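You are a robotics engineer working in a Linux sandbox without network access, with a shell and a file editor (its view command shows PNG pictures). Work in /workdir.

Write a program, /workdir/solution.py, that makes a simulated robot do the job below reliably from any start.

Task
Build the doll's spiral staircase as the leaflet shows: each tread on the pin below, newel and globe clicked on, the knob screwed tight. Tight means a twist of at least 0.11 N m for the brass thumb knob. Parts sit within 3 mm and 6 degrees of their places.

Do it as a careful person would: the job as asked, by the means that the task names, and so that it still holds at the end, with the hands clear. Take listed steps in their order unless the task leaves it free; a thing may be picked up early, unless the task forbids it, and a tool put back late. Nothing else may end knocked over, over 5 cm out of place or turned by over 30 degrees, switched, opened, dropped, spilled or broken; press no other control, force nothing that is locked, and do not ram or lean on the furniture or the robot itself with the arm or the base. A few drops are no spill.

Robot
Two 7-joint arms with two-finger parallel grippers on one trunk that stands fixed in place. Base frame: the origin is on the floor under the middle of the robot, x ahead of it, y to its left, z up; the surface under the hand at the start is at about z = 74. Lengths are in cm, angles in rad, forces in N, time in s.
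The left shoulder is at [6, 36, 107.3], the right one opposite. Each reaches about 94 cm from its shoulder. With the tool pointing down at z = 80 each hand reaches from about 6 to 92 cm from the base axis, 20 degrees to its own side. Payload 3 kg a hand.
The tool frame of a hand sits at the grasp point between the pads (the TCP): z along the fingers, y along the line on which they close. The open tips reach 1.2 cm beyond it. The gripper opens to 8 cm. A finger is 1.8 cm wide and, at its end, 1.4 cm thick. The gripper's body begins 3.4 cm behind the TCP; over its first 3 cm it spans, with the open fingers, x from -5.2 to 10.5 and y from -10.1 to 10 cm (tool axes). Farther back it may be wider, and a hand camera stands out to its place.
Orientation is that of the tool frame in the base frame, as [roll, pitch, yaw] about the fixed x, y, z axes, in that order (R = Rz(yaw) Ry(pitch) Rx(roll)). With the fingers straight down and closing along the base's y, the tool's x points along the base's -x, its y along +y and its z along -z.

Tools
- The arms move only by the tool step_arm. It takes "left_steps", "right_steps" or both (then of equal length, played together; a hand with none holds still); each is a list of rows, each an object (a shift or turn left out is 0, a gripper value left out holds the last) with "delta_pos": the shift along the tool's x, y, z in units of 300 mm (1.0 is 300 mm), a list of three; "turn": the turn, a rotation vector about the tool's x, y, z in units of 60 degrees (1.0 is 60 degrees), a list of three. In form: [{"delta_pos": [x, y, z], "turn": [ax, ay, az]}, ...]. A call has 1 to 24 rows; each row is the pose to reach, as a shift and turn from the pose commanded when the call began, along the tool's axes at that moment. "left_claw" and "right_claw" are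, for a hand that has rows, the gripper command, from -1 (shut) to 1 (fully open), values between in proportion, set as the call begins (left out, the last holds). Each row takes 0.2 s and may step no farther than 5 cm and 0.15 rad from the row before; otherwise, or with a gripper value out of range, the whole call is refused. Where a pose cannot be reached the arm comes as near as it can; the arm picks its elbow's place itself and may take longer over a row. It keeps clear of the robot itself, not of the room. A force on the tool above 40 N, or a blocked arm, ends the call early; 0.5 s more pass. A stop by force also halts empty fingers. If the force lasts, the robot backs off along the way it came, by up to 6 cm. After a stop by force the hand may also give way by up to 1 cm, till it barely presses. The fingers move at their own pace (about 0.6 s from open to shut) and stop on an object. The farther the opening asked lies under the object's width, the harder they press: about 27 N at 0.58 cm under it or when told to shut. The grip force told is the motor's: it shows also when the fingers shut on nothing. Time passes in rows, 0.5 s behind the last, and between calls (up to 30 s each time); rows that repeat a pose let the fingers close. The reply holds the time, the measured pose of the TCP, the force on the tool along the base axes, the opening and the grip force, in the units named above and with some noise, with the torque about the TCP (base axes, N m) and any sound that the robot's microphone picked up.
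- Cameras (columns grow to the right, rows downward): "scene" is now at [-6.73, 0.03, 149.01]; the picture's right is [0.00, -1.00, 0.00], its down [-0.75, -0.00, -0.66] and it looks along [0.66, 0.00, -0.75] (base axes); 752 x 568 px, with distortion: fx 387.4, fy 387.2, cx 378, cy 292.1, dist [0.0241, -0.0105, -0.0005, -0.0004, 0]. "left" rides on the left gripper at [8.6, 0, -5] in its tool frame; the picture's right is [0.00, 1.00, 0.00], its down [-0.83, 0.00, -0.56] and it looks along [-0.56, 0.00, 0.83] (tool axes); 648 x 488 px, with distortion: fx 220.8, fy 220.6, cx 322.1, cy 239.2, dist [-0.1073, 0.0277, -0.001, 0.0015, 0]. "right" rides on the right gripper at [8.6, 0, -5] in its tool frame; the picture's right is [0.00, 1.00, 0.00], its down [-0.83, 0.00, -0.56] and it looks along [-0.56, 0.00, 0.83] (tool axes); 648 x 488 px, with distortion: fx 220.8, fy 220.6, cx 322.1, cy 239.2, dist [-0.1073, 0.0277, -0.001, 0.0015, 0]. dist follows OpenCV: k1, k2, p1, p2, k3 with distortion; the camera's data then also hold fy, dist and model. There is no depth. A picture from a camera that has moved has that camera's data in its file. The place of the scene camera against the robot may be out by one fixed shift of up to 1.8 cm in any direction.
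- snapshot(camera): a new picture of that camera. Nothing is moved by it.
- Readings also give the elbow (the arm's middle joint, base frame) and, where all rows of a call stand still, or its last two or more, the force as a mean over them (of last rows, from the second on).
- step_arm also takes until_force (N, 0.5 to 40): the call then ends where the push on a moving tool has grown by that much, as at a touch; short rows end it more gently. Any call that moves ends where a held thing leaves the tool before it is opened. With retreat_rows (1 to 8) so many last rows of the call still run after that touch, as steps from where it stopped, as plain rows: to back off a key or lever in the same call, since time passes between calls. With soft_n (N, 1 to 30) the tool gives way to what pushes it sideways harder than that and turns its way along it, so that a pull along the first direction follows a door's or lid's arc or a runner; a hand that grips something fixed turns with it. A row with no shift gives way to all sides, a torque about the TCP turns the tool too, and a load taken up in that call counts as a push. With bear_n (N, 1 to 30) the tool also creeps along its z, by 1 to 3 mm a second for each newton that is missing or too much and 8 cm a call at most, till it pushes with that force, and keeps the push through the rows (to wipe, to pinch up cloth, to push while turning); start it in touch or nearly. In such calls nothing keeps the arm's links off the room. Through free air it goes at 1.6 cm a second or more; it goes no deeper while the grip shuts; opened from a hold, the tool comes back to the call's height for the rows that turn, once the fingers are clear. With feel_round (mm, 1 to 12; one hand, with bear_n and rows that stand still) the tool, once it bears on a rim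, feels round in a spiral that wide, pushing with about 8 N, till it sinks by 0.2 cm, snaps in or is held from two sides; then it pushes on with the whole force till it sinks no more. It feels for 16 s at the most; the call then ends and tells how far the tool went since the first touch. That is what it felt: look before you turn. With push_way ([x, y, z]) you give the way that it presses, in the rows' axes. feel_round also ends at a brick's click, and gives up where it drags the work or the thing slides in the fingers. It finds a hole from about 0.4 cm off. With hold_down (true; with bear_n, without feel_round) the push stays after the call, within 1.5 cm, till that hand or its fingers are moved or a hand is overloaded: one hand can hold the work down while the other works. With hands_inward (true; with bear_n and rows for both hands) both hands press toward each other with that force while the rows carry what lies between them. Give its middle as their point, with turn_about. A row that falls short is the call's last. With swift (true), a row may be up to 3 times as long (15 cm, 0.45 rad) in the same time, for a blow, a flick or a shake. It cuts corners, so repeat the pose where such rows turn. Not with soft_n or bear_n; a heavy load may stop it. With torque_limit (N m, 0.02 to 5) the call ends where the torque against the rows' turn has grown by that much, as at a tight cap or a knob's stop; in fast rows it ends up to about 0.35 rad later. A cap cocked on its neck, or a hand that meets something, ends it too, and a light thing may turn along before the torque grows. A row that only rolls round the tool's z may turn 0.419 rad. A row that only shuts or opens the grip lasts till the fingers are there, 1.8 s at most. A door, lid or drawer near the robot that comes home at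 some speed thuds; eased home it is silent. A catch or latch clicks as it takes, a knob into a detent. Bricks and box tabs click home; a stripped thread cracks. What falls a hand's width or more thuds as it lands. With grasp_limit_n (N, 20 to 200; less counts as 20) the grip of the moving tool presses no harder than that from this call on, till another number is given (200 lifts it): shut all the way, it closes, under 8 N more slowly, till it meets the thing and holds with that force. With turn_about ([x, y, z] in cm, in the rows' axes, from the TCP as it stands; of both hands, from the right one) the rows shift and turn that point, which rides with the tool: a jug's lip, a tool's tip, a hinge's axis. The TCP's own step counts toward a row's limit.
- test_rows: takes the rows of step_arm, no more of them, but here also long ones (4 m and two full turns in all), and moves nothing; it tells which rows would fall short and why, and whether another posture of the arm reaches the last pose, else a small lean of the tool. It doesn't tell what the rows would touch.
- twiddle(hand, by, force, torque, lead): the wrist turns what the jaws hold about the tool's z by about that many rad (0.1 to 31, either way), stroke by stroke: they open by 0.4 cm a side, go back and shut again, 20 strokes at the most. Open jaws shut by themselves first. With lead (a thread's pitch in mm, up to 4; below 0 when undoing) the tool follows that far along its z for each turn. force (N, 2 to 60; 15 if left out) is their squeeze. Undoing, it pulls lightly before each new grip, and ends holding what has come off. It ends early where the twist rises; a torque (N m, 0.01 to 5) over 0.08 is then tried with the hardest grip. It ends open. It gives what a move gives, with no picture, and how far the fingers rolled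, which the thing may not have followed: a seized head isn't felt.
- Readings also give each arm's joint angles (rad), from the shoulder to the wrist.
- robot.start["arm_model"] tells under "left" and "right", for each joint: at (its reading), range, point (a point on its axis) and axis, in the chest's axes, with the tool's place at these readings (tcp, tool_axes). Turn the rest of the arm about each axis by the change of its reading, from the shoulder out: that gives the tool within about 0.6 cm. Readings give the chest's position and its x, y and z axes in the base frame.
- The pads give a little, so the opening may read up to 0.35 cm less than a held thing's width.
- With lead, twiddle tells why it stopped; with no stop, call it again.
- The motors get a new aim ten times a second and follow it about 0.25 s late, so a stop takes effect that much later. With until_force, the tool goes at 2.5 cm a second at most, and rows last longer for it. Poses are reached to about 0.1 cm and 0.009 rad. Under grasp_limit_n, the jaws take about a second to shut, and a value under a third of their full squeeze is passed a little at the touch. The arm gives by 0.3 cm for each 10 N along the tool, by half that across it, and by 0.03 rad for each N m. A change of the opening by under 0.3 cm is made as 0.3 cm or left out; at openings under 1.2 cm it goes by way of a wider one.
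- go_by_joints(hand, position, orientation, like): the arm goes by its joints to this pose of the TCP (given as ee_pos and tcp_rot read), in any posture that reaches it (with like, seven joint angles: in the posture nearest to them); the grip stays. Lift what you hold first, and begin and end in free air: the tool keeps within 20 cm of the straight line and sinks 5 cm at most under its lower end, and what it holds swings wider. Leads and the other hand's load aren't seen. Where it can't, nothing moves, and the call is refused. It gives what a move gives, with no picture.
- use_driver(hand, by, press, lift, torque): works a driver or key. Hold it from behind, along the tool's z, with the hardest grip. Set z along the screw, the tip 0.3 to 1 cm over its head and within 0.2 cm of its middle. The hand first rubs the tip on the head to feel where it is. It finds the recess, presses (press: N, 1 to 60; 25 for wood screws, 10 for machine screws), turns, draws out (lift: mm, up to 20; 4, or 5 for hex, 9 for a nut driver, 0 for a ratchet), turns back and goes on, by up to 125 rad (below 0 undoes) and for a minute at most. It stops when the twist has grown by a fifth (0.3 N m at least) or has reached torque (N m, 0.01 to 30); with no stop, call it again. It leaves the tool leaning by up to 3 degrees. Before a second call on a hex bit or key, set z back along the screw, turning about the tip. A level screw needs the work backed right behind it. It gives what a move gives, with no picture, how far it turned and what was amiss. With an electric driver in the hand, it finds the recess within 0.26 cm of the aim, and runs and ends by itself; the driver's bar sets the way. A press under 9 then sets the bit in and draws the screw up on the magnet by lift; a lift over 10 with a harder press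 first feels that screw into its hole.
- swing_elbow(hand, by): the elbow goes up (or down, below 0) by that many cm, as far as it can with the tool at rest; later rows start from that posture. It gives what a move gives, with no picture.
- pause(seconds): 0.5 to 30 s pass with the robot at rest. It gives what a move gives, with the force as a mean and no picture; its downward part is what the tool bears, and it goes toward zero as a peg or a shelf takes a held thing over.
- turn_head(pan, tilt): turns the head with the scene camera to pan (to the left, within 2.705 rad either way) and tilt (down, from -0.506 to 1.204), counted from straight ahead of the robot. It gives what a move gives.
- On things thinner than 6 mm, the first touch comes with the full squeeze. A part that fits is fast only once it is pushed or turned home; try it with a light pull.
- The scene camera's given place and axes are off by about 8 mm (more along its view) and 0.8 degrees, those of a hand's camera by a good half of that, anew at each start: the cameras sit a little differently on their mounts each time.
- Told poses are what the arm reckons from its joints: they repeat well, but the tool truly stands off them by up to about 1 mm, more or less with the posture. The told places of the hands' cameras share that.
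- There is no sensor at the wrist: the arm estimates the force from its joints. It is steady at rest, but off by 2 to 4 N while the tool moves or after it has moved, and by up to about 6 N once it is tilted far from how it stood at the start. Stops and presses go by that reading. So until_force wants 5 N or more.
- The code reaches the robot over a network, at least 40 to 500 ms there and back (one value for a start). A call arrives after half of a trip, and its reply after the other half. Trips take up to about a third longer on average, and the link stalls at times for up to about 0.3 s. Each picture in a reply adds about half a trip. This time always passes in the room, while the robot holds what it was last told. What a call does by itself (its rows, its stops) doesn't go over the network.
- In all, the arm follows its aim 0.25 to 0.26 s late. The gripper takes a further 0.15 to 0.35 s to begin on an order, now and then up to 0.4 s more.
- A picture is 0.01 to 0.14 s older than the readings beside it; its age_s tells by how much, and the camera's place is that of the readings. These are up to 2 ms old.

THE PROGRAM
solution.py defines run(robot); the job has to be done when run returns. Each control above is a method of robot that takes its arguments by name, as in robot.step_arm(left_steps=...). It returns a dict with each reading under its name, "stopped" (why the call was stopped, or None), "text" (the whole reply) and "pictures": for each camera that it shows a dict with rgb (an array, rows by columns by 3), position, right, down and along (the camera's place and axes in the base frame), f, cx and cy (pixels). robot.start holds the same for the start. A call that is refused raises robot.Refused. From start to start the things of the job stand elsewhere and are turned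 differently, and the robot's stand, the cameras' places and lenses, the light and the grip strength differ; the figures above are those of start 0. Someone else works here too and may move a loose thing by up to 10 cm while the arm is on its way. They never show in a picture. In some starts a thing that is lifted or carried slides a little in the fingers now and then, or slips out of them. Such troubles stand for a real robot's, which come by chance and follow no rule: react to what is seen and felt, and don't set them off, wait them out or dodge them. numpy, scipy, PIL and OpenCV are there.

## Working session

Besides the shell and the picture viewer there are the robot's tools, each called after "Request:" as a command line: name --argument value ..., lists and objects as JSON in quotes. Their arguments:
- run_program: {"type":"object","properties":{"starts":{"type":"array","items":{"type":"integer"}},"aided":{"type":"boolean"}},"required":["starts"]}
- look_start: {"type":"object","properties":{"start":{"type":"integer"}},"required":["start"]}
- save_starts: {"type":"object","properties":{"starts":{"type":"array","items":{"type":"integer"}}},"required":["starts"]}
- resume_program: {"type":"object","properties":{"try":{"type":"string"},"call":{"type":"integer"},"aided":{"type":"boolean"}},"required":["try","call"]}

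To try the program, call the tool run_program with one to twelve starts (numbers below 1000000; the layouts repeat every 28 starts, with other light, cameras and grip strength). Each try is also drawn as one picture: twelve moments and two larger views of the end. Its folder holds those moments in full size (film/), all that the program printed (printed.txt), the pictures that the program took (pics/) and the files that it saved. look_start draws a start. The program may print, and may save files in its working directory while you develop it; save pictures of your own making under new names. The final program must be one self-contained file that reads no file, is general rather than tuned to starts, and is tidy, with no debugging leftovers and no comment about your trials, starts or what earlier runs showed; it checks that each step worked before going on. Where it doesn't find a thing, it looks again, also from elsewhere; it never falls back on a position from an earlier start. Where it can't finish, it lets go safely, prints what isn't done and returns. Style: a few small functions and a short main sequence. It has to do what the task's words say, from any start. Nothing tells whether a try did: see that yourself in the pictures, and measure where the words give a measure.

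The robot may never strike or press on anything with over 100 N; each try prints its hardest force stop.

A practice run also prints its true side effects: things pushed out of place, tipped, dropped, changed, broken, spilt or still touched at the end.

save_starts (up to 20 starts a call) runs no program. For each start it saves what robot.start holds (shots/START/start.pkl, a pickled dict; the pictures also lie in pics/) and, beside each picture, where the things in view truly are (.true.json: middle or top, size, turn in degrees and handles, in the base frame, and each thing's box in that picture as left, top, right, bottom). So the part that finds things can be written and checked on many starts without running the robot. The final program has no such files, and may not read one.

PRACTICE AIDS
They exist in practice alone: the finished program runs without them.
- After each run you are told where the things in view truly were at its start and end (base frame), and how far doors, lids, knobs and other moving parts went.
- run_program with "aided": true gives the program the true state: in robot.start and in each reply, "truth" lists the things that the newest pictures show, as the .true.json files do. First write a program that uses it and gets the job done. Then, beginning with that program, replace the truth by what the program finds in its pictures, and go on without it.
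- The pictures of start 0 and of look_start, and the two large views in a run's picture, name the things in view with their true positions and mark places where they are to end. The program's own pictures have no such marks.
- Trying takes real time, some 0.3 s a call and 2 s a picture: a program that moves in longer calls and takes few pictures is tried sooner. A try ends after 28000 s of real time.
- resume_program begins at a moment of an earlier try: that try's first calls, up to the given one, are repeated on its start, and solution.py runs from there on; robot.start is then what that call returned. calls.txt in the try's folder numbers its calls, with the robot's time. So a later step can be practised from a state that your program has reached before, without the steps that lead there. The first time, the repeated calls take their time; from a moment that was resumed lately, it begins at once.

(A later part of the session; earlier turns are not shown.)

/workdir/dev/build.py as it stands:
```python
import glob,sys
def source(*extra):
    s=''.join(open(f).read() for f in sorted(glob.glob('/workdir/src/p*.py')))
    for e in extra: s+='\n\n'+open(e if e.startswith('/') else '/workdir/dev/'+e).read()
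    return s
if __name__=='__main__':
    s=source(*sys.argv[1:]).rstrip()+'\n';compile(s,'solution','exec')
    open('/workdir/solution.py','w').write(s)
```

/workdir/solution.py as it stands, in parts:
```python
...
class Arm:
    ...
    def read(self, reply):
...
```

Request:
run_program --starts '[114,101,42,105,59,88,51,97]' --aided true

```text
start 114: the program crashed; ended at 155 s after 73 calls; force stops 0; side effects: none; picture: runs/034_start114/film.png
truly, at the start (base frame, cm): stair tread middle [49.7, 21.6, 78.7], turned -177.0 degrees; stair tread middle [49.1, -8.6, 78.7], turned -108.0 degrees; stair tread middle [52.8, 41.0, 78.7], turned -78.0 degrees; stair tread middle [45.9, -31.9, 78.7], turned -178.0 degrees; stair tread middle [60.1, 21.3, 78.7], turned 91.0 degrees; stair tread middle [59.0, -15.4, 78.7], turned 105.0 degrees; stair tread middle [60.9, 39.0, 78.7], turned -88.0 degrees; stair tread middle [56.9, -29.4, 78.7], turned -36.0 degrees; stair tread middle [70.3, 21.1, 78.7], turned 11.0 degrees; stair tread middle [46.6, -19.7, 78.7], turned -159.0 degrees; stair tread middle [73.0, 37.2, 78.7], turned 44.0 degrees; wide landing middle [74.2, -28.6, 78.7], turned 84.0 degrees; wooden collar middle [50.5, 10.0, 75.9], turned 141.0 degrees; tiny bay topiary middle [66.4, -29.1, 77.4], turned -39.0 degrees; brass thumb knob middle [60.2, 30.1, 76.2], turned 35.0 degrees; newel post middle [48.8, 1.4, 78.4], turned -90.0 degrees
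truly, at the end (base frame, cm): stair tread middle [49.7, 21.6, 78.7], turned -177.0 degrees; stair tread middle [49.1, -8.6, 78.7], turned -108.0 degrees; stair tread middle [52.8, 41.0, 78.7], turned -78.0 degrees; stair tread middle [45.9, -31.9, 78.7], turned -178.0 degrees; stair tread middle [60.1, 21.3, 78.7], turned 91.0 degrees; stair tread middle [59.0, -15.4, 78.7], turned 105.0 degrees; stair tread middle [60.9, 39.0, 78.7], turned -88.0 degrees; stair tread middle [56.9, -29.4, 78.7], turned -36.0 degrees; stair tread middle [70.3, 21.1, 78.7], turned 11.0 degrees; stair tread middle [46.6, -19.7, 78.7], turned -159.0 degrees; stair tread middle [73.0, 37.2, 78.7], turned 44.0 degrees; wide landing middle [74.2, -28.6, 78.7], turned 84.0 degrees; wooden collar middle [50.5, 10.0, 75.9], turned 141.0 degrees; tiny bay topiary middle [66.4, -29.1, 77.4], turned -39.0 degrees; brass thumb knob middle [60.2, 30.1, 76.2], turned 35.0 degrees; newel post middle [57.7, 4.6, 79.8], turned -84.0 degrees
e_hold newel at [-0.    0.    0.01] [ 0.2 -0.  -0. ] d [-0.    0.    0.01] [ 0.2 -0.  -0. ] q 0.40
[290] c67 measure_hold newel at [-0.    0.01 -0.6 ] [ 0.7  0.  -0. ] d [-0.    0.01  0.2 ] [ 0.7  0.  -0. ] q 0.12
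[291] c67 measure_hold newel at [-0.    0.    0.03] [ 0.2 -0.  -0. ] d [-0.    0.    0.43] [ 0.2 -0.  -0. ] q 0.40
[292] c67 measure_hold newel at [0.   0.   0.03] [ 0.2 -0.  -0. ] d [0.   0.   0.03] [ 0.2 -0.  -0. ] q 0.40
[293] c67 measure_hold newel at [0.   0.   0.28] [ 0.2  0.  -0. ] d [ 0.    0.   -0.12] [ 0.2  0.  -0. ] q 0.25
[294] c67 measure_hold newel at [ 0.   -0.    0.81] [-1.6  0.   0. ] d [ 0.   -0.    0.01] [-1.6  0.   0. ] q 0.17
[295] c67 measure_hold newel at [-0.    0.    0.02] [ 0.2 -0.3 -0. ] d [-0.    0.    0.02] [ 0.2 -0.3 -0. ] q 0.41
[296] c67 measure_hold newel at [-0.01  0.    0.01] [ 0.2 -0.3 -0. ] d [ 0.43  0.   -0.01] [ 0.2 -6.3 -0. ] q 0.41
[297] c67 measure_hold newel at [-0.    0.    0.02] [ 0.2 -0.2  0. ] d [-0.44  0.   -0.01] [0.2 5.8 0. ] q 0.41
[298] c67 measure_hold newel at [-0.02  0.    0.01] [ 0.2 -0.3 -0. ] d [ 1.  -0.  -0.1] [  0.2 -14.3  -0. ] q 0.41
[299] c67 measure_hold newel at [0.01 0.   0.03] [ 0.2 -0.1  0. ] d [-1.    0.01 -0.11] [ 0.3 13.9  0. ] q 0.40
[300] c67 measure_hold newel at [-1.75  0.01  0.56] [ 0.1 22.9 -0.1] d [-0.04  0.    0.22] [-0.  -1.1 -0. ] q 0.23
[301] c67 measure_hold newel at [1.33 0.09 0.07] [  0.9 -16.8  -0.2] d [-0.37  0.09 -0.3 ] [1.  7.2 0. ] q 0.26
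[302] c67 measure_hold newel at [-1.95  0.06  0.41] [-0.1 27.6 -0.2] d [ 0.51  0.05 -0.37] [-0.2 -8.3  0. ] q 0.12
[303] c67 measure_hold newel at [2.48 0.   0.6 ] [ -0.1 -29.6   0.2] d [ 0.03  0.   -0.22] [-0.   6.4  0. ] q 0.22
[304] c67 measure_hold newel at [-3.26  0.12  1.48] [-0.1 50.7 -0.6] d [-0.04  0.11  0.01] [-0.4  0.7 -0. ] q 0.09
[305] c67 measure_hold newel at [ 2.95 -0.08  1.17] [ -1.5 -40.9   2.1] d [-0.24 -0.08 -0.36] [-1.9  9.1 -0. ] q 0.23
   SOUND 68 ['heard: snap']
Traceback (most recent call last):
  File "solution.py", line 2034, in run
    t=[t for t in room.things if not t.placed and not t.model.round and lean(t.pose)>40];LOG.append('OK'+' but lying'*len(t))
                                                                                         ^^^
NameError: name 'LOG' is not defined

start 101: the program crashed; ended at 169 s after 83 calls; force stops 0; side effects: stair topiary is still touched; picture: runs/034_start101/film.png
truly, at the start (base frame, cm): stair tread middle [59.4, 10.9, 78.7], turned -105.0 degrees; stair tread middle [56.5, -24.8, 78.7], turned 175.0 degrees; stair tread middle [54.6, 23.9, 78.7], turned -94.0 degrees; stair tread middle [54.8, -40.3, 78.7], turned 64.0 degrees; stair tread middle [67.4, 7.8, 78.7], turned 92.0 degrees; stair tread middle [69.4, -23.4, 78.7], turned -92.0 degrees; stair tread middle [65.5, 23.8, 78.7], turned 98.0 degrees; stair tread middle [66.2, -45.0, 78.7], turned 3.0 degrees; stair tread middle [78.5, 12.6, 78.7], turned 10.0 degrees; stair tread middle [78.8, -25.7, 78.7], turned 65.0 degrees; stair tread middle [79.7, 22.9, 78.7], turned 109.0 degrees; wide landing middle [88.6, -41.0, 78.3], turned -171.0 degrees; wooden collar middle [52.3, -6.9, 74.8], turned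 -92.0 degrees; tiny bay topiary middle [54.6, -2.9, 77.4], turned -76.0 degrees; brass thumb knob middle [84.5, 4.8, 76.2], turned 105.0 degrees; newel post middle [58.8, -8.6, 78.4], turned -90.0 degrees
truly, at the end (base frame, cm): stair tread middle [59.4, 10.9, 78.7], turned -105.0 degrees; stair tread middle [56.5, -24.8, 78.7], turned 175.0 degrees; stair tread middle [54.6, 23.9, 78.7], turned -94.0 degrees; stair tread middle [54.8, -40.3, 78.7], turned 64.0 degrees; stair tread middle [67.4, 7.8, 78.7], turned 92.0 degrees; stair tread middle [69.4, -23.4, 78.7], turned -92.0 degrees; stair tread middle [65.5, 23.8, 78.7], turned 98.0 degrees; stair tread middle [66.2, -45.0, 78.7], turned 3.0 degrees; stair tread middle [78.5, 12.6, 78.7], turned 10.0 degrees; stair tread middle [78.8, -25.7, 78.7], turned 65.0 degrees; stair tread middle [79.7, 22.9, 78.7], turned 109.0 degrees; wide landing middle [88.6, -41.0, 78.3], turned -171.0 degrees; wooden collar middle [52.3, -6.9, 74.8], turned -92.0 degrees; tiny bay topiary middle [68.2, -1.7, 86.5], turned -76.0 degrees; brass thumb knob middle [75.6, -38.1, 76.2], turned 1.0 degrees; newel post middle [58.8, -8.6, 78.4], turned -90.0 degrees
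e knob at [ 75.56 -38.1   76.68] [-161.1    0.1  -91. ] d [ 0.11  0.35 -0.44] [-11.1   0.4  -0.9] q 45.75
[426] c67 best_attitude knob at [ 75.67 -38.07  76.7 ] [-135.5  -85.9  -60.9] d [-0.08  0.32 -0.42] [-9.6 -4.3 -0.4] q 41.72
[427] c67 best_attitude knob at [ 75.85 -38.05  76.43] [ -82.1 -127.7  -27.9] d [-0.14  0.13 -0.68] [ 0.8 -2.7  1. ] q 44.46
[428] c67 best_attitude knob at [ 75.95 -37.82  76.31] [   3.7 -148.7   -1.1] d [-0.13  0.07 -0.81] [-1.1  1.2 -0.4] q 48.09
[429] c67 best_attitude knob at [ 75.92 -37.6   76.31] [  77.4 -125.5   30.2] d [-0.11 -0.02 -0.8 ] [-1.9  1.9  0.6] q 44.62
[430] c67 best_attitude knob at [ 75.8  -37.43  76.38] [124.9 -74.8  65.5] d [-0.03 -0.08 -0.74] [-2.3  4.7  3.6] q 44.17
[431] c67 best_attitude knob at [ 75.52 -37.35  76.51] [144.4   5.2  91.5] d [-0.01 -0.11 -0.61] [-5.5 -0.4  1.7] q 42.12
[432] c67 best_attitude knob at [ 75.36 -37.38  76.56] [133.5  52.6 127.4] d [ 0.13 -0.08 -0.56] [-9.   3.5  2.3] q 47.86
[433] c67 best_attitude knob at [ 75.13 -37.57  76.45] [ 82.6 118.6 154.7] d [ 0.14 -0.06 -0.67] [-6.5 -2.4  1.7] q 42.14
[434] c67 best_attitude knob at [ 75.55 -37.91  76.94] [ 126.   126.2 -176.9] d [ 0.17 -0.11 -0.36] [-1.2 -1.2  3.1] q 71.46
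[435] c67 best_of knob at [ 75.57 -37.92  75.28] [  0.4   0.  -69.6] d [-0.    0.01  0.  ] [0.4 0.  0.1] q 0.72
[436] c67 refit knob at [ 75.56 -37.91  75.12] [ -0.   -0.  -69.2] d [ 0.   -0.01  0.1 ] [-0. -0. -0.] q 0.70
   SWING 74 off [-0.01  0.    0.01 -0.   -0.02 -0.    0.01] q2 0.48 dt 2.4
   SWING 75 off [ 0.   -0.   -0.   -0.    0.01 -0.   -0.01] q2 0.47 dt 2.4
[437] c77 refit topiary at [54.66 -2.9  75.07] [-0.   0.  -2.4] d [ 0.05 -0.04  0.05] [-0.  0. -0.] q 0.70
[438] c79 refit topiary at [54.64 -2.9  75.08] [-0.   0.  -2.4] d [-0.02  0.    0.01] [-0. -0. -0.] q 0.66
DROP c83 topiary [68.2 -1.7 84.2]
Traceback (most recent call last):
  File "solution.py", line 2031, in run
    if what: drop(room,place,rng)
             ~~~~^^^^^^^^^^^^^^^^
  File "solution.py", line 2009, in drop
    print('DROP c%d'%room.robot.calls,place.model.name,(arm.pose@arm.held)[:3,3].round(1));LOG.append('DROP '+place.model.name)
                                                                                           ^^^
NameError: name 'LOG' is not defined

start 42: the program crashed; ended at 143 s after 74 calls; force stops 0; side effects: none; picture: runs/034_start42/film.png
truly, at the start (base frame, cm): stair tread middle [59.4, 15.9, 78.7], turned -105.0 degrees; stair tread middle [58.1, -13.8, 78.7], turned 159.0 degrees; stair tread middle [57.5, 26.7, 78.7], turned 3.0 degrees; stair tread middle [62.0, -38.7, 78.7], turned -112.0 degrees; stair tread middle [87.9, 29.3, 78.3], turned -82.0 degrees; stair tread middle [69.1, -22.5, 78.7], turned -120.0 degrees; stair tread middle [66.8, 38.3, 78.1], turned -14.0 degrees; stair tread middle [73.4, -32.7, 78.7], turned -167.0 degrees; stair tread middle [79.0, 15.9, 78.7], turned -105.0 degrees; stair tread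 middle [79.2, -21.3, 78.7], turned -165.0 degrees; stair tread middle [77.9, 31.6, 78.7], turned -65.0 degrees; wide landing middle [83.5, -42.3, 78.7], turned 176.0 degrees; wooden collar middle [55.1, 3.6, 75.9], turned -19.0 degrees; tiny bay topiary middle [63.1, 5.5, 77.4], turned -2.0 degrees; brass thumb knob middle [52.7, 11.8, 75.6], turned -92.0 degrees; newel post middle [58.8, -3.6, 78.4], turned -90.0 degrees
truly, at the end (base frame, cm): stair tread middle [59.4, 15.9, 78.7], turned -105.0 degrees; stair tread middle [58.1, -13.8, 78.7], turned 159.0 degrees; stair tread middle [57.5, 26.7, 78.7], turned 3.0 degrees; stair tread middle [62.0, -38.7, 78.7], turned -112.0 degrees; stair tread middle [87.9, 29.3, 78.3], turned -82.0 degrees; stair tread middle [69.1, -22.5, 78.7], turned -120.0 degrees; stair tread middle [66.8, 38.3, 78.1], turned -14.0 degrees; stair tread middle [73.4, -32.7, 78.7], turned -167.0 degrees; stair tread middle [79.0, 15.9, 78.7], turned -105.0 degrees; stair tread middle [79.2, -21.3, 78.7], turned -165.0 degrees; stair tread middle [77.9, 31.6, 78.7], turned -65.0 degrees; wide landing middle [83.5, -42.3, 78.7], turned 175.0 degrees; wooden collar middle [55.1, 3.6, 75.9], turned -19.0 degrees; tiny bay topiary middle [63.1, 5.5, 77.4], turned -2.0 degrees; brass thumb knob middle [52.8, 11.8, 75.6], turned -93.0 degrees; newel post middle [67.7, -0.4, 79.8], turned -73.0 degrees
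eft 
[341] c68 measure_hold newel at [-0.  0.  0.] [ 0.1 -0.   0. ] d [-0.  0.  0.] [ 0.1 -0.   0. ] q 0.36
[342] c68 measure_hold newel at [-0.    0.03 -0.69] [2.1 0.  0. ] d [-0.    0.03  0.11] [2.1 0.  0. ] q 0.12
[343] c68 measure_hold newel at [-0.    0.    0.02] [ 0.1 -0.   0. ] d [-0.    0.    0.42] [ 0.1 -0.   0. ] q 0.35
[344] c68 measure_hold newel at [0.   0.   0.03] [ 0.2 -0.   0. ] d [0.   0.   0.03] [ 0.2 -0.   0. ] q 0.35
[345] c68 measure_hold newel at [-0.    0.01  0.25] [0.3 0.  0. ] d [-0.    0.01 -0.15] [0.3 0.  0. ] q 0.22
[346] c68 measure_hold newel at [ 0.   -0.    0.82] [-1.6  0.   0. ] d [ 0.   -0.    0.02] [-1.6  0.   0. ] q 0.18
[347] c68 measure_hold newel at [ 0.06  0.01 -0.04] [ 0.1 -2.4 -0. ] d [ 0.06  0.01 -0.04] [ 0.1 -2.4  0. ] q 0.41
[348] c68 measure_hold newel at [ 0.05  0.01 -0.04] [ 0.1 -2.3  0. ] d [ 0.48  0.01 -0.07] [ 0.1 -8.3  0. ] q 0.40
[349] c68 measure_hold newel at [ 0.06  0.01 -0.04] [ 0.1 -2.4 -0. ] d [-0.37  0.01 -0.06] [ 0.1  3.6 -0. ] q 0.40
[350] c68 measure_hold newel at [-0.26  0.01 -0.04] [0.1 0.7 0.1] d [ 0.73  0.01 -0.17] [  0.  -13.3  -0. ] q 0.37
[351] c68 measure_hold newel at [ 0.07  0.01 -0.03] [ 0.1 -2.3 -0.1] d [-0.93  0.01 -0.15] [ 0.2 11.7 -0. ] q 0.40
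[352] c68 measure_hold newel at [-1.77  0.03  0.49] [ 0.5 22.6  0.3] d [-0.1   0.03  0.12] [ 0.5 -1.4  0. ] q 0.22
[353] c68 measure_hold newel at [1.51 0.08 0.13] [  0.6 -19.5  -0.4] d [-0.17  0.09 -0.22] [0.8 4.5 0. ] q 0.26
[354] c68 measure_hold newel at [-1.9   0.04  0.43] [ 0.4 27.8  0.4] d [ 0.52  0.03 -0.38] [ 0.4 -8.2  0. ] q 0.11
[355] c68 measure_hold newel at [2.55 0.04 0.68] [  0.3 -31.7  -0.5] d [ 0.12  0.05 -0.08] [0.5 4.3 0. ] q 0.24
[356] c68 measure_hold newel at [-3.24  0.17  1.62] [-0.  51.8  0.3] d [-0.09  0.16  0.13] [-0.1  1.8 -0. ] q 0.09
[357] c68 measure_hold newel at [2.76 0.   0.86] [ -0.1 -35.1  -0.3] d [-0.41  0.02 -0.58] [ 0.1 14.9  0. ] q 0.22
   SOUND 69 ['heard: snap']
Traceback (most recent call last):
  File "solution.py", line 2034, in run
    t=[t for t in room.things if not t.placed and not t.model.round and lean(t.pose)>40];LOG.append('OK'+' but lying'*len(t))
                                                                                         ^^^
NameError: name 'LOG' is not defined

start 105: the program crashed; ended at 153 s after 79 calls; force stops 0; side effects: none; picture: runs/034_start105/film.png
truly, at the start (base frame, cm): stair tread middle [54.8, 6.8, 78.7], turned -115.0 degrees; stair tread middle [56.3, -37.6, 78.7], turned -169.0 degrees; stair tread middle [57.3, 25.8, 78.7], turned -151.0 degrees; stair tread middle [54.5, -49.7, 77.9], turned 139.0 degrees; stair tread middle [67.8, 7.6, 78.7], turned -9.0 degrees; stair tread middle [67.5, -29.3, 78.7], turned 151.0 degrees; stair tread middle [66.6, 25.6, 78.7], turned 77.0 degrees; stair tread middle [67.2, -48.5, 78.4], turned -174.0 degrees; stair tread middle [79.0, 10.9, 78.7], turned -105.0 degrees; stair tread middle [79.0, -26.7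, 78.7], turned -105.0 degrees; stair tread middle [78.0, 22.6, 78.7], turned 122.0 degrees; wide landing middle [79.1, -43.5, 78.7], turned -151.0 degrees; wooden collar middle [56.7, -0.3, 75.9], turned -169.0 degrees; tiny bay topiary middle [62.2, -19.2, 77.4], turned 0.0 degrees; brass thumb knob middle [52.6, -5.2, 75.5], turned 127.0 degrees; newel post middle [58.8, -8.6, 78.4], turned -90.0 degrees
truly, at the end (base frame, cm): stair tread middle [54.8, 6.8, 78.7], turned -115.0 degrees; stair tread middle [56.3, -37.6, 78.7], turned -169.0 degrees; stair tread middle [57.3, 25.8, 78.7], turned -151.0 degrees; stair tread middle [54.5, -49.7, 77.9], turned 139.0 degrees; stair tread middle [67.8, 7.6, 78.7], turned -9.0 degrees; stair tread middle [67.5, -29.3, 78.7], turned 151.0 degrees; stair tread middle [66.6, 25.6, 78.7], turned 77.0 degrees; stair tread middle [67.2, -48.5, 78.4], turned -175.0 degrees; stair tread middle [79.0, 10.9, 78.7], turned -105.0 degrees; stair tread middle [79.0, -26.7, 78.7], turned -105.0 degrees; stair tread middle [78.0, 22.6, 78.7], turned 122.0 degrees; wide landing middle [79.1, -43.5, 78.7], turned -151.0 degrees; wooden collar middle [56.7, -0.3, 75.9], turned -169.0 degrees; tiny bay topiary middle [62.2, -19.2, 77.4], turned 0.0 degrees; brass thumb knob middle [52.6, -5.2, 75.5], turned 127.0 degrees; newel post middle [67.7, -5.4, 79.8], turned -79.0 degrees
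  STOP 72 step_arm stopped in row 13 (left 
[351] c73 measure_hold newel at [-0. -0.  0.] [-0.  0. -0.] d [-0. -0.  0.] [-0.  0. -0.] q 0.34
[352] c73 measure_hold newel at [-0.   -0.01 -0.63] [-1. -0.  0.] d [-0.   -0.01  0.17] [-1. -0.  0.] q 0.11
[353] c73 measure_hold newel at [-0. -0.  0.] [-0.  0. -0.] d [-0.  -0.   0.4] [-0.  0. -0.] q 0.34
[354] c73 measure_hold newel at [-0. -0.  0.] [-0.  0. -0.] d [-0. -0.  0.] [-0.  0. -0.] q 0.34
[355] c73 measure_hold newel at [-0.   -0.    0.01] [-0.1  0.  -0. ] d [-0.   -0.   -0.39] [-0.1  0.  -0. ] q 0.35
[356] c73 measure_hold newel at [-0.    0.    0.85] [-0.3 -0.  -0. ] d [-0.    0.    0.05] [-0.3 -0.  -0. ] q 0.13
[357] c73 measure_hold newel at [-0.05 -0.   -0.04] [ 0. -1. -0.] d [-0.05 -0.   -0.04] [ 0. -1.  0.] q 0.37
[358] c73 measure_hold newel at [-0.05 -0.   -0.04] [ 0. -1. -0.] d [ 0.37  0.   -0.06] [ 0. -7. -0.] q 0.37
[359] c73 measure_hold newel at [-0.05 -0.   -0.04] [ 0. -1.  0.] d [-0.47 -0.   -0.06] [-0.  5. -0.] q 0.37
[360] c73 measure_hold newel at [-0.05 -0.   -0.04] [ 0.  -0.9 -0.1] d [ 0.93  0.   -0.16] [  0.1 -14.9  -0. ] q 0.37
[361] c73 measure_hold newel at [-0.04  0.   -0.04] [ 0.  -1.1  0.1] d [-1.02 -0.   -0.17] [-0.  12.9  0. ] q 0.37
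[362] c73 measure_hold newel at [-2.   -0.04  0.5 ] [-0.2 29.1 -0.2] d [-0.35 -0.03  0.16] [-0.1  5.1 -0. ] q 0.12
[363] c73 measure_hold newel at [1.3  0.16 0.09] [  1.6 -15.8  -0.5] d [-0.34  0.15 -0.27] [1.6 8.2 0. ] q 0.26
[364] c73 measure_hold newel at [-1.97 -0.03  0.53] [-0.1 29.3 -0.2] d [ 0.41 -0.03 -0.23] [ 0.  -6.7 -0. ] q 0.12
[365] c73 measure_hold newel at [2.2  0.03 0.49] [  0.4 -26.2  -0. ] d [-0.18  0.02 -0.3 ] [ 0.2  9.8 -0. ] q 0.22
[366] c73 measure_hold newel at [-3.14 -0.13  1.46] [-0.  51.  -0.3] d [-0.03 -0.12  0.03] [ 0.1  1.  -0. ] q 0.08
[367] c73 measure_hold newel at [2.39 0.02 0.58] [  0.2 -27.9   0.2] d [-0.7  -0.   -0.89] [-0.1 22.1 -0. ] q 0.22
   SOUND 74 ['heard: snap']
Traceback (most recent call last):
  File "solution.py", line 2034, in run
    t=[t for t in room.things if not t.placed and not t.model.round and lean(t.pose)>40];LOG.append('OK'+' but lying'*len(t))
                                                                                         ^^^
NameError: name 'LOG' is not defined

start 59: the program crashed; ended at 148 s after 70 calls; force stops 0; side effects: none; picture: runs/034_start59/film.png
truly, at the start (base frame, cm): stair tread middle [36.5, 18.0, 78.7], turned -87.0 degrees; stair tread middle [39.4, -11.7, 78.7], turned -105.0 degrees; stair tread middle [38.4, 41.2, 78.7], turned 5.0 degrees; stair tread middle [39.4, -23.4, 78.7], turned -105.0 degrees; stair tread middle [49.3, 22.0, 78.7], turned 5.0 degrees; stair tread middle [50.7, -13.0, 78.7], turned 77.0 degrees; stair tread middle [50.9, 42.3, 78.7], turned -113.0 degrees; stair tread middle [49.2, -23.4, 78.7], turned -105.0 degrees; stair tread middle [60.0, 23.1, 78.7], turned 99.0 degrees; stair tread middle [60.6, -8.9, 78.7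], turned 117.0 degrees; stair tread middle [59.8, 43.6, 78.7], turned -98.0 degrees; wide landing middle [65.6, -26.7, 78.7], turned 98.0 degrees; wooden collar middle [34.7, 2.9, 75.9], turned 172.0 degrees; tiny bay topiary middle [32.9, -21.0, 76.5], turned 148.0 degrees; brass thumb knob middle [42.9, 15.6, 76.2], turned 55.0 degrees; newel post middle [38.8, 6.4, 78.4], turned -90.0 degrees
truly, at the end (base frame, cm): stair tread middle [36.5, 18.0, 78.7], turned -87.0 degrees; stair tread middle [39.4, -11.7, 78.7], turned -105.0 degrees; stair tread middle [38.4, 41.2, 78.7], turned 5.0 degrees; stair tread middle [39.4, -23.4, 78.7], turned -105.0 degrees; stair tread middle [49.3, 22.0, 78.7], turned 5.0 degrees; stair tread middle [50.7, -13.0, 78.7], turned 77.0 degrees; stair tread middle [50.9, 42.3, 78.7], turned -113.0 degrees; stair tread middle [49.2, -23.4, 78.7], turned -105.0 degrees; stair tread middle [60.0, 23.1, 78.7], turned 99.0 degrees; stair tread middle [60.7, -8.9, 78.7], turned 117.0 degrees; stair tread middle [59.8, 43.6, 78.7], turned -98.0 degrees; wide landing middle [65.6, -26.7, 78.7], turned 98.0 degrees; wooden collar middle [34.7, 2.9, 75.9], turned 172.0 degrees; tiny bay topiary middle [32.9, -21.0, 76.5], turned 148.0 degrees; brass thumb knob middle [42.9, 15.6, 76.2], turned 55.0 degrees; newel post middle [47.7, 9.6, 79.8], turned -5.0 degrees
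sure_hold newel at [ 0.    0.02 -0.  ] [ 0.3 -0.  -0. ] d [ 0.    0.02 -0.  ] [ 0.3 -0.  -0. ] q 0.36
[303] c63 measure_hold newel at [-0.    0.03 -0.83] [0.2 0.  0. ] d [-0.    0.03 -0.03] [0.2 0.  0. ] q 0.09
[304] c63 measure_hold newel at [ 0.    0.01 -0.01] [ 0.3 -0.  -0. ] d [0.   0.01 0.39] [ 0.3 -0.  -0. ] q 0.36
[305] c63 measure_hold newel at [ 0.    0.02 -0.01] [ 0.3 -0.  -0. ] d [ 0.    0.02 -0.01] [ 0.3 -0.  -0. ] q 0.36
[306] c63 measure_hold newel at [0.   0.02 0.27] [ 0.5  0.  -0. ] d [ 0.    0.02 -0.13] [ 0.5  0.  -0. ] q 0.20
[307] c63 measure_hold newel at [-0.    0.02  0.86] [-0.4  0.  -0. ] d [-0.    0.02  0.06] [-0.4  0.  -0. ] q 0.13
[308] c63 measure_hold newel at [-0.01  0.02 -0.04] [ 0.2 -0.8 -0. ] d [-0.01  0.02 -0.04] [ 0.2 -0.8 -0. ] q 0.36
[309] c63 measure_hold newel at [-0.01  0.02 -0.04] [ 0.3 -0.8  0. ] d [ 0.42  0.02 -0.06] [ 0.2 -6.8 -0. ] q 0.36
[310] c63 measure_hold newel at [-0.    0.02 -0.03] [ 0.3 -0.8 -0. ] d [-0.44  0.02 -0.06] [0.3 5.2 0. ] q 0.37
[311] c63 measure_hold newel at [-0.26  0.03 -0.04] [0.4 1.4 0.1] d [ 0.74  0.03 -0.16] [  0.4 -12.6  -0. ] q 0.35
[312] c63 measure_hold newel at [-0.    0.02 -0.03] [ 0.2 -0.8 -0. ] d [-1.    0.02 -0.16] [ 0.3 13.2 -0. ] q 0.36
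[313] c63 measure_hold newel at [-1.7   0.03  0.5 ] [ 0.4 21.9  0.2] d [-0.02  0.02  0.15] [ 0.4 -2.1  0. ] q 0.22
[314] c63 measure_hold newel at [1.18 0.09 0.02] [  0.9 -14.5  -0.3] d [-0.5   0.09 -0.35] [1.  9.5 0. ] q 0.23
[315] c63 measure_hold newel at [-1.9   0.01  0.39] [ 0.4 27.2  0.3] d [ 0.53  0.   -0.39] [ 0.4 -8.8  0. ] q 0.10
[316] c63 measure_hold newel at [2.39 0.   0.51] [  0.  -28.4  -0. ] d [-0.04  0.01 -0.29] [0.1 7.6 0. ] q 0.20
[317] c63 measure_hold newel at [-3.18  0.15  1.46] [-0.1 50.4 -0.2] d [-0.    0.14 -0.01] [-0.2  0.4 -0. ] q 0.09
[318] c63 measure_hold newel at [ 2.81 -0.06  1.  ] [ -1.5 -38.9   1.6] d [-0.36 -0.05 -0.5 ] [-1.8 11.1 -0. ] q 0.21
   SOUND 65 ['heard: snap']
Traceback (most recent call last):
  File "solution.py", line 2034, in run
    t=[t for t in room.things if not t.placed and not t.model.round and lean(t.pose)>40];LOG.append('OK'+' but lying'*len(t))
                                                                                         ^^^
NameError: name 'LOG' is not defined

start 88: the program crashed; ended at 136 s after 63 calls; force stops 0; side effects: stair topiary is still touched; picture: runs/034_start88/film.png
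truly, at the start (base frame, cm): stair tread middle [46.5, 4.9, 78.0], turned 70.0 degrees; stair tread middle [56.5, -28.7, 78.7], turned 88.0 degrees; stair tread middle [51.3, 27.0, 78.7], turned -151.0 degrees; stair tread middle [50.4, -44.6, 78.7], turned -35.0 degrees; stair tread middle [60.5, 10.9, 78.7], turned -26.0 degrees; stair tread middle [64.2, -26.7, 78.7], turned -105.0 degrees; stair tread middle [64.0, 23.2, 78.7], turned 60.0 degrees; stair tread middle [63.5, -40.5, 78.7], turned -59.0 degrees; stair tread middle [63.4, 33.0, 78.2], turned -6.0 degrees; stair tread middle [76.8, -24.0, 78.7], turned -101.0 degrees; stair tread middle [74.6, 21.6, 78.7], turned -51.0 degrees; wide landing middle [78.9, -37.7, 78.7], turned -143.0 degrees; wooden collar middle [58.1, -13.5, 75.9], turned -11.0 degrees; tiny bay topiary middle [55.7, 1.1, 77.4], turned -107.0 degrees; brass thumb knob middle [47.6, -23.9, 75.3], turned -93.0 degrees; newel post middle [53.8, -8.6, 78.4], turned -90.0 degrees
truly, at the end (base frame, cm): stair tread middle [46.5, 4.9, 78.0], turned 70.0 degrees; stair tread middle [56.5, -28.7, 78.7], turned 88.0 degrees; stair tread middle [51.3, 27.0, 78.7], turned -151.0 degrees; stair tread middle [50.4, -44.6, 78.7], turned -35.0 degrees; stair tread middle [60.5, 10.9, 78.7], turned -26.0 degrees; stair tread middle [64.2, -26.7, 78.7], turned -105.0 degrees; stair tread middle [64.0, 23.2, 78.7], turned 60.0 degrees; stair tread middle [63.5, -40.5, 78.7], turned -59.0 degrees; stair tread middle [63.4, 33.0, 78.2], turned -6.0 degrees; stair tread middle [76.8, -24.0, 78.7], turned -101.0 degrees; stair tread middle [74.6, 21.6, 78.7], turned -51.0 degrees; wide landing middle [78.9, -37.7, 78.7], turned -143.0 degrees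; wooden collar middle [58.1, -13.5, 75.9], turned -11.0 degrees; tiny bay topiary middle [61.5, 0.7, 90.9], turned -106.0 degrees; brass thumb knob middle [47.6, -23.9, 75.3], turned -93.0 degrees; newel post middle [53.8, -8.6, 78.4], turned -90.0 degrees
 at [50.16 24.02 75.79] [-48.4 -77.4 -55.9] d [-0.21 -0.19 -0.  ] [-1.1 -0.8 -2.1] q 0.13
[228] c48 best_of collar at [49.71 24.41 75.9 ] [-87.9 -91.8 -25. ] d [-0.31  0.06 -0.39] [ -1.8 -12.7  -8.9] q 0.15
[229] c48 best_of collar at [48.64 24.5  75.41] [ -48.7   80.1 -162.1] d [-0.3  -0.01 -0.4 ] [-1.1  3.7  1.2] q 0.15
[230] c48 best_of collar at [48.51 24.52 75.21] [-52.2  71.1 -50. ] d [-0.22 -0.11 -0.35] [-7.7  9.5  3.1] q 0.17
[231] c48 best_of collar at [62.42 11.16 74.84] [0.  8.4 0.8] d [-0.29 -0.06 -0.17] [0.1 8.4 0.7] q 0.12
[232] c48 best_of collar at [62.88 10.22 75.79] [  44.4  -22.2 -118.1] d [0.12 0.19 0.23] [ 4.5 -1.5  2.8] q 0.10
[233] c48 best_of collar at [63.04  9.49 75.69] [-38.5 -33.8 119.4] d [ 0.27 -0.21  0.13] [-1.9 -8.2  6.2] q 0.09
[234] c48 best_of collar at [63.06  9.6  75.66] [-58.9  -7.5  89.1] d [ 0.35 -0.01  0.1 ] [-14.2  -4.2   4.7] q 0.11
[235] c48 best_of collar at [61.96  8.89 75.53] [-32.8  34.9  29.2] d [ 0.16 -0.18 -0.03] [-7.2 -1.8  6.6] q 0.09
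[236] c48 best_of collar at [63.27  9.98 75.87] [-66.3 -46.6 122. ] d [0.06 0.23 0.06] [7.8 4.4 5. ] q 0.11
[237] c48 best_of collar at [63.02  9.32 75.65] [ -90.    -1.8 -174.6] d [ 0.31  0.   -0.16] [-0.   0.1  1.1] q 0.10
[238] c48 best_of collar at [62.41 11.59 75.49] [ 81.1  42.5 120.3] d [ 0.2   0.11 -0.32] [ 1.3  0.8 -2.4] q 0.09
[239] c48 best_of collar at [63.73 10.17 75.33] [-44.8 -76.6 122.8] d [ 0.15  0.05 -0.48] [ 1.2  0.8 -0.3] q 0.08
   SWING 54 off [-0. -0.  0. -0. -0.  0. -0.] q2 0.51 dt 2.2
   SWING 55 off [-0.03  0.    0.03  0.01 -0.02 -0.01  0.01] q2 0.55 dt 2.2
[240] c57 refit topiary at [55.73  1.04 75.1 ] [-0.   0.  -1.4] d [ 0.06 -0.08  0.04] [-0.  0.  0.] q 0.63
[241] c59 refit topiary at [55.73  1.02 75.11] [-0.   0.  -1.4] d [-0.   -0.01  0.01] [-0.  0. -0.] q 0.62
DROP c63 topiary [61.5  0.7 88.6]
Traceback (most recent call last):
  File "solution.py", line 2031, in run
    if what: drop(room,place,rng)
             ~~~~^^^^^^^^^^^^^^^^
  File "solution.py", line 2009, in drop
    print('DROP c%d'%room.robot.calls,place.model.name,(arm.pose@arm.held)[:3,3].round(1));LOG.append('DROP '+place.model.name)
                                                                                           ^^^
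NameError: name 'LOG' is not defined

start 51: the program crashed; ended at 111 s after 52 calls; force stops 0; side effects: stair topiary is still touched; picture: runs/034_start51/film.png
truly, at the start (base frame, cm): stair tread middle [33.7, 21.6, 78.7], turned 45.0 degrees; stair tread middle [35.2, -14.1, 78.7], turned 74.0 degrees; stair tread middle [43.9, 43.0, 78.3], turned 12.0 degrees; stair tread middle [40.4, -33.4, 78.7], turned 98.0 degrees; stair tread middle [46.2, 20.4, 78.7], turned -80.0 degrees; stair tread middle [45.9, -16.0, 78.7], turned -108.0 degrees; stair tread middle [51.9, 32.8, 78.7], turned 20.0 degrees; stair tread middle [49.2, -28.4, 78.7], turned -105.0 degrees; stair tread middle [61.5, 21.6, 78.7], turned 125.0 degrees; stair tread middle [61.3, -13.7, 78.7], turned 9.0 degrees; stair tread middle [62.8, 37.4, 78.7], turned -148.0 degrees; wide landing middle [63.1, -30.0, 78.7], turned 27.0 degrees; wooden collar middle [35.2, -1.9, 75.9], turned -77.0 degrees; tiny bay topiary middle [43.2, 6.1, 77.4], turned -57.0 degrees; brass thumb knob middle [36.1, 38.4, 76.2], turned 63.0 degrees; newel post middle [38.8, 1.4, 78.4], turned -90.0 degrees
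truly, at the end (base frame, cm): stair tread middle [33.7, 21.6, 78.7], turned 45.0 degrees; stair tread middle [35.2, -14.1, 78.7], turned 74.0 degrees; stair tread middle [43.9, 43.0, 78.3], turned 12.0 degrees; stair tread middle [40.4, -33.4, 78.7], turned 98.0 degrees; stair tread middle [46.2, 20.4, 78.7], turned -80.0 degrees; stair tread middle [45.9, -16.0, 78.7], turned -108.0 degrees; stair tread middle [51.9, 32.8, 78.7], turned 20.0 degrees; stair tread middle [49.2, -28.4, 78.7], turned -105.0 degrees; stair tread middle [61.5, 21.6, 78.7], turned 125.0 degrees; stair tread middle [61.3, -13.7, 78.7], turned 9.0 degrees; stair tread middle [62.8, 37.4, 78.7], turned -148.0 degrees; wide landing middle [63.1, -30.0, 78.7], turned 27.0 degrees; wooden collar middle [35.2, -1.9, 75.9], turned -77.0 degrees; tiny bay topiary middle [43.5, 6.4, 85.7], turned -68.0 degrees; brass thumb knob middle [36.1, 38.4, 76.2], turned 63.0 degrees; newel post middle [38.8, 1.4, 78.4], turned -90.0 degrees
6  75.54] [-50.4   4.   89.6] d [ 0.01  0.16 -0.03] [-5.5  2.2 -2.8] q 0.14
[227] c40 best_of collar at [ 36.85 -11.4   75.66] [ 84.1 -33.9  78.3] d [-0.26  0.15 -0.16] [ 0.7 -0.2  8.1] q 0.08
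[228] c40 best_of collar at [ 35.69 -10.93  75.54] [ 49.5  70.4 -35.6] d [ 0.25  0.09 -0.27] [-2.1 -3.3 -5.1] q 0.12
[229] c40 best_of collar at [ 36.7  -13.49  75.64] [-96.2   3.7 -82.1] d [-0.21 -0.08 -0.17] [-6.3 -1.  -2.1] q 0.10
[230] c40 best_of collar at [ 37.63 -13.3   75.78] [-73.3 -53.2 -22.4] d [ 0.22 -0.02 -0.03] [-0.3 -0.6  6. ] q 0.09
[231] c40 best_of collar at [ 48.55 -27.04  75.52] [-2.3  3.9  0.4] d [-0.06  0.08  0.51] [-2.3  3.9  0.5] q 0.10
[232] c40 best_of collar at [ 48.58 -27.01  75.24] [ 42.8  -6.7 -90.5] d [-0.02  0.3  -0.32] [-2.  -4.1 -4.5] q 0.07
[233] c40 best_of collar at [ 48.74 -27.48  75.45] [-33.9 -33.4 120.4] d [ 0.09  0.25 -0.12] [ 2.2 -7.1  7.9] q 0.10
[234] c40 best_of collar at [ 49.14 -28.03  75.73] [-25.2 -45.  149.4] d [-0.08  0.04  0.17] [-2.7 -6.   0.2] q 0.07
[235] c40 best_of collar at [ 48.67 -26.82  75.14] [  39.3  -20.1 -121.7] d [ 0.01 -0.01 -0.42] [0.3 2.5 0.6] q 0.09
[236] c40 best_of collar at [ 48.96 -26.8   75.94] [ 63.1 -85.4  35.5] d [-0.2   0.42  0.13] [  8.7 -13.7   6.4] q 0.09
[237] c40 best_of collar at [ 48.26 -28.05  76.27] [-96.7   7.1 -87.7] d [-0.05  0.07  0.45] [-7.  -0.5 -4.2] q 0.11
[238] c40 best_of collar at [ 47.48 -27.67  75.37] [ -37.4   91.5 -155.5] d [ 0.04  0.24 -0.44] [-4.2  7.8 -7.7] q 0.09
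[239] c40 best_of collar at [ 49.35 -28.25  75.29] [-39.6 -85.2 -28.5] d [ 0.18 -0.03 -0.52] [-2.1 -3.4  5.1] q 0.08
[240] c46 refit topiary at [43.2   6.08 75.09] [-0.  0.  1.] d [0.03 0.   0.04] [-0.  0. -0.] q 0.57
[241] c48 refit topiary at [43.19  6.09 75.08] [-0.  0.  1.] d [-0.    0.   -0.01] [ 0. -0. -0.] q 0.57
DROP c52 topiary [43.5  6.3 83.5]
Traceback (most recent call last):
  File "solution.py", line 2031, in run
    if what: drop(room,place,rng)
             ~~~~^^^^^^^^^^^^^^^^
  File "solution.py", line 2009, in drop
    print('DROP c%d'%room.robot.calls,place.model.name,(arm.pose@arm.held)[:3,3].round(1));LOG.append('DROP '+place.model.name)
                                                                                           ^^^
NameError: name 'LOG' is not defined

start 97: the program crashed; ended at 124 s after 59 calls; force stops 0; side effects: stair topiary is still touched; picture: runs/034_start97/film.png
truly, at the start (base frame, cm): stair tread middle [57.2, 15.3, 78.7], turned -63.0 degrees; stair tread middle [59.9, -17.8, 78.7], turned -13.0 degrees; stair tread middle [56.0, 33.0, 78.7], turned -120.0 degrees; stair tread middle [56.5, -40.1, 78.7], turned -65.0 degrees; stair tread middle [69.2, 15.9, 78.7], turned -105.0 degrees; stair tread middle [69.2, -21.7, 78.7], turned -105.0 degrees; stair tread middle [69.2, 27.6, 78.7], turned -105.0 degrees; stair tread middle [67.6, -40.1, 78.7], turned -11.0 degrees; stair tread middle [80.6, 16.7, 78.7], turned 160.0 degrees; stair tread middle [78.6, -24.3, 78.7], turned 168.0 degrees; stair tread middle [88.8, 29.4, 78.2], turned -153.0 degrees; wide landing middle [79.6, -34.6, 78.7], turned 130.0 degrees; wooden collar middle [63.3, 35.4, 75.9], turned 17.0 degrees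; tiny bay topiary middle [52.7, -28.1, 76.5], turned 46.0 degrees; brass thumb knob middle [60.7, 6.8, 76.2], turned 153.0 degrees; newel post middle [58.8, -3.6, 78.4], turned -90.0 degrees
truly, at the end (base frame, cm): stair tread middle [57.2, 15.3, 78.7], turned -63.0 degrees; stair tread middle [59.9, -17.8, 78.7], turned -13.0 degrees; stair tread middle [56.0, 33.0, 78.7], turned -120.0 degrees; stair tread middle [56.5, -40.1, 78.7], turned -65.0 degrees; stair tread middle [69.2, 15.9, 78.7], turned -105.0 degrees; stair tread middle [69.2, -21.7, 78.7], turned -105.0 degrees; stair tread middle [67.6, -40.1, 78.7], turned -11.0 degrees; stair tread middle [80.6, 16.7, 78.7], turned 160.0 degrees; stair tread middle [78.6, -24.3, 78.7], turned 168.0 degrees; stair tread middle [88.8, 29.4, 78.2], turned -153.0 degrees; wide landing middle [79.6, -34.6, 78.7], turned 130.0 degrees; tiny bay topiary middle [56.1, -24.3, 84.1], turned 46.0 degrees; brass thumb knob middle [60.7, 6.8, 76.2], turned 153.0 degrees; newel post middle [58.8, -3.6, 78.4], turned -90.0 degrees; lamp globe middle [74.8, -15.4, 75.8], turned 178.0 degrees; blue project board middle [70.0, -3.0, 74.9], turned -90.0 degrees
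.9 -73.1] d [-0.05 -0.02 -0.59] [-0.2 -1.8  2.4] q 0.08
[291] c44 best_of landing at [51.95 33.51 74.17] [ -3.   -6.3 -50. ] d [ 0.26  0.13 -0.82] [-2.7 -6.5 -4.9] q 0.07
[292] c44 best_of landing at [52.01 32.97 74.17] [-10.7 -11.  -47.2] d [ 0.28 -0.41 -0.53] [-8.  -3.1 -2.7] q 0.08
[293] c44 best_of landing at [52.06 34.1  73.78] [ -2.6 -10.3 -82.1] d [-0.05 -0.01 -0.25] [-0.5  1.5 -2.2] q 0.08
[294] c44 best_of landing at [52.15 34.1  73.88] [ -0.4 -13.4 -72.5] d [ 0.04 -0.   -0.16] [ 1.2 -1.5  0.7] q 0.08
[295] c44 best_of landing at [52.08 34.17 73.76] [ -0.4 -11.3 -66.6] d [-0.03  0.07 -0.28] [ 1.4  0.5 -0.4] q 0.08
[296] c44 best_of landing at [51.87 34.56 73.87] [ 0.9 -1.9 57.8] d [-0.28  0.09 -0.22] [ 1.  -1.8 -2.3] q 0.04
[297] c44 best_of landing at [51.8  34.14 74.94] [ 0.8  4.4 31.3] d [-0.39 -0.22 -0.06] [0.9 4.4 1.2] q 0.02
[298] c44 best_of landing at [51.8  34.16 74.91] [ 0.6  4.2 31.3] d [-0.4  -0.2  -0.09] [1.2 4.4 1.2] q 0.02
[299] c44 best_of landing at [51.88 34.5  73.8 ] [ 2.  -1.8 71.8] d [-0.08  0.02 -0.3 ] [ 2.1 -1.8 -3.2] q 0.04
[300] c44 best_of landing at [51.89 34.13 73.77] [-1.8 -2.  43.7] d [-0.12  0.   -0.33] [-1.8 -2.  -1.3] q 0.05
[301] c44 best_of landing at [51.87 33.88 73.9 ] [-3.3  3.7 40.4] d [-0.02 -0.25  0.14] [-1.4  5.9  3.6] q 0.04
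[302] c44 best_of landing at [51.89 34.11 73.59] [-3.7 -2.1 43.5] d [ 0.   -0.02 -0.18] [-1.9 -0.1 -0.2] q 0.05
[303] c44 best_of landing at [51.89 33.95 73.78] [-4.6 -2.  50.6] d [ 0.01 -0.18  0.02] [-2.8 -0.  -0.1] q 0.05
[304] c51 refit topiary at [ 52.62 -28.03  74.13] [-0.   0.  -0.6] d [-0.06 -0.   -0.  ] [-0. -0. -0.] q 0.72
   SWING 53 off [-0.  0.  0. -0.  0.  0. -0.] q2 0.85 dt 1.2
[305] c55 refit topiary at [ 52.64 -28.03  74.12] [-0.   0.  -0.6] d [ 0.02  0.   -0.01] [-0. -0. -0.] q 0.70
DROP c59 topiary [ 56.  -24.4  81.7]
Traceback (most recent call last):
  File "solution.py", line 2031, in run
    if what: drop(room,place,rng)
             ~~~~^^^^^^^^^^^^^^^^
  File "solution.py", line 2009, in drop
    print('DROP c%d'%room.robot.calls,place.model.name,(arm.pose@arm.held)[:3,3].round(1));LOG.append('DROP '+place.model.name)
                                                                                           ^^^
NameError: name 'LOG' is not defined
```

```bash
cd /workdir; cat dev/main.py | head -5; cat > dev/undef.py <<'E'
"""names used but never bound, and top-level names never used"""
import ast,builtins,sys,re
src=open('/workdir/solution.py').read();t=ast.parse(src)
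bound=set(dir(builtins));used=set()
for n in ast.walk(t):
    if isinstance(n,ast.Name): (used if isinstance(n.ctx,ast.Load) else bound).add(n.id)
    elif isinstance(n,(ast.FunctionDef,ast.ClassDef)): bound.add(n.name)
    elif isinstance(n,ast.arg): bound.add(n.arg)
    elif isinstance(n,ast.alias): bound.add((n.asname or n.name).split('.')[0])
    elif isinstance(n,ast.ExceptHandler) and n.name: bound.add(n.name)
print('undefined',used-bound)
attrs={n.attr for n in ast.walk(t) if isinstance(n,ast.Attribute) and isinstance(n.ctx,ast.Load)}
print('unused',sorted(b for b in bound-set(dir(builtins))-used-attrs if not b.startswith('__')))
print('long',[i+1 for i,l in enumerate(src.split('\n')) if len(l)>120][:30] if len(sys.argv)>1 else '')
E
python dev/build.py devhooks.py main.py drop.py; python dev/undef.py
```

```text
QUIET|={'spot_pads'}
_choose=choose
def choose(room,place):
    t=time.time();p=_choose(room,place)
    print(f'PLAN c{room.robot.calls} {place.model.name} z{place.pose[2,3]-room.floor[2,3]:.1f} {"" if p.place is place else "STOPOVER "+p.thing.model.name+" "}{p.arm.hand} {p.grasp.kind} {p.grasp.tilt} score {p.score:.2f} from {p.thing.pose[:3,3].round(1)} lean {lean(p.thing.pose):.0f} ({time.time()-t:.0f}s)')
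undefined set()
unused ['PIN_LENGTH', 'SAVED', '_']
long 
```

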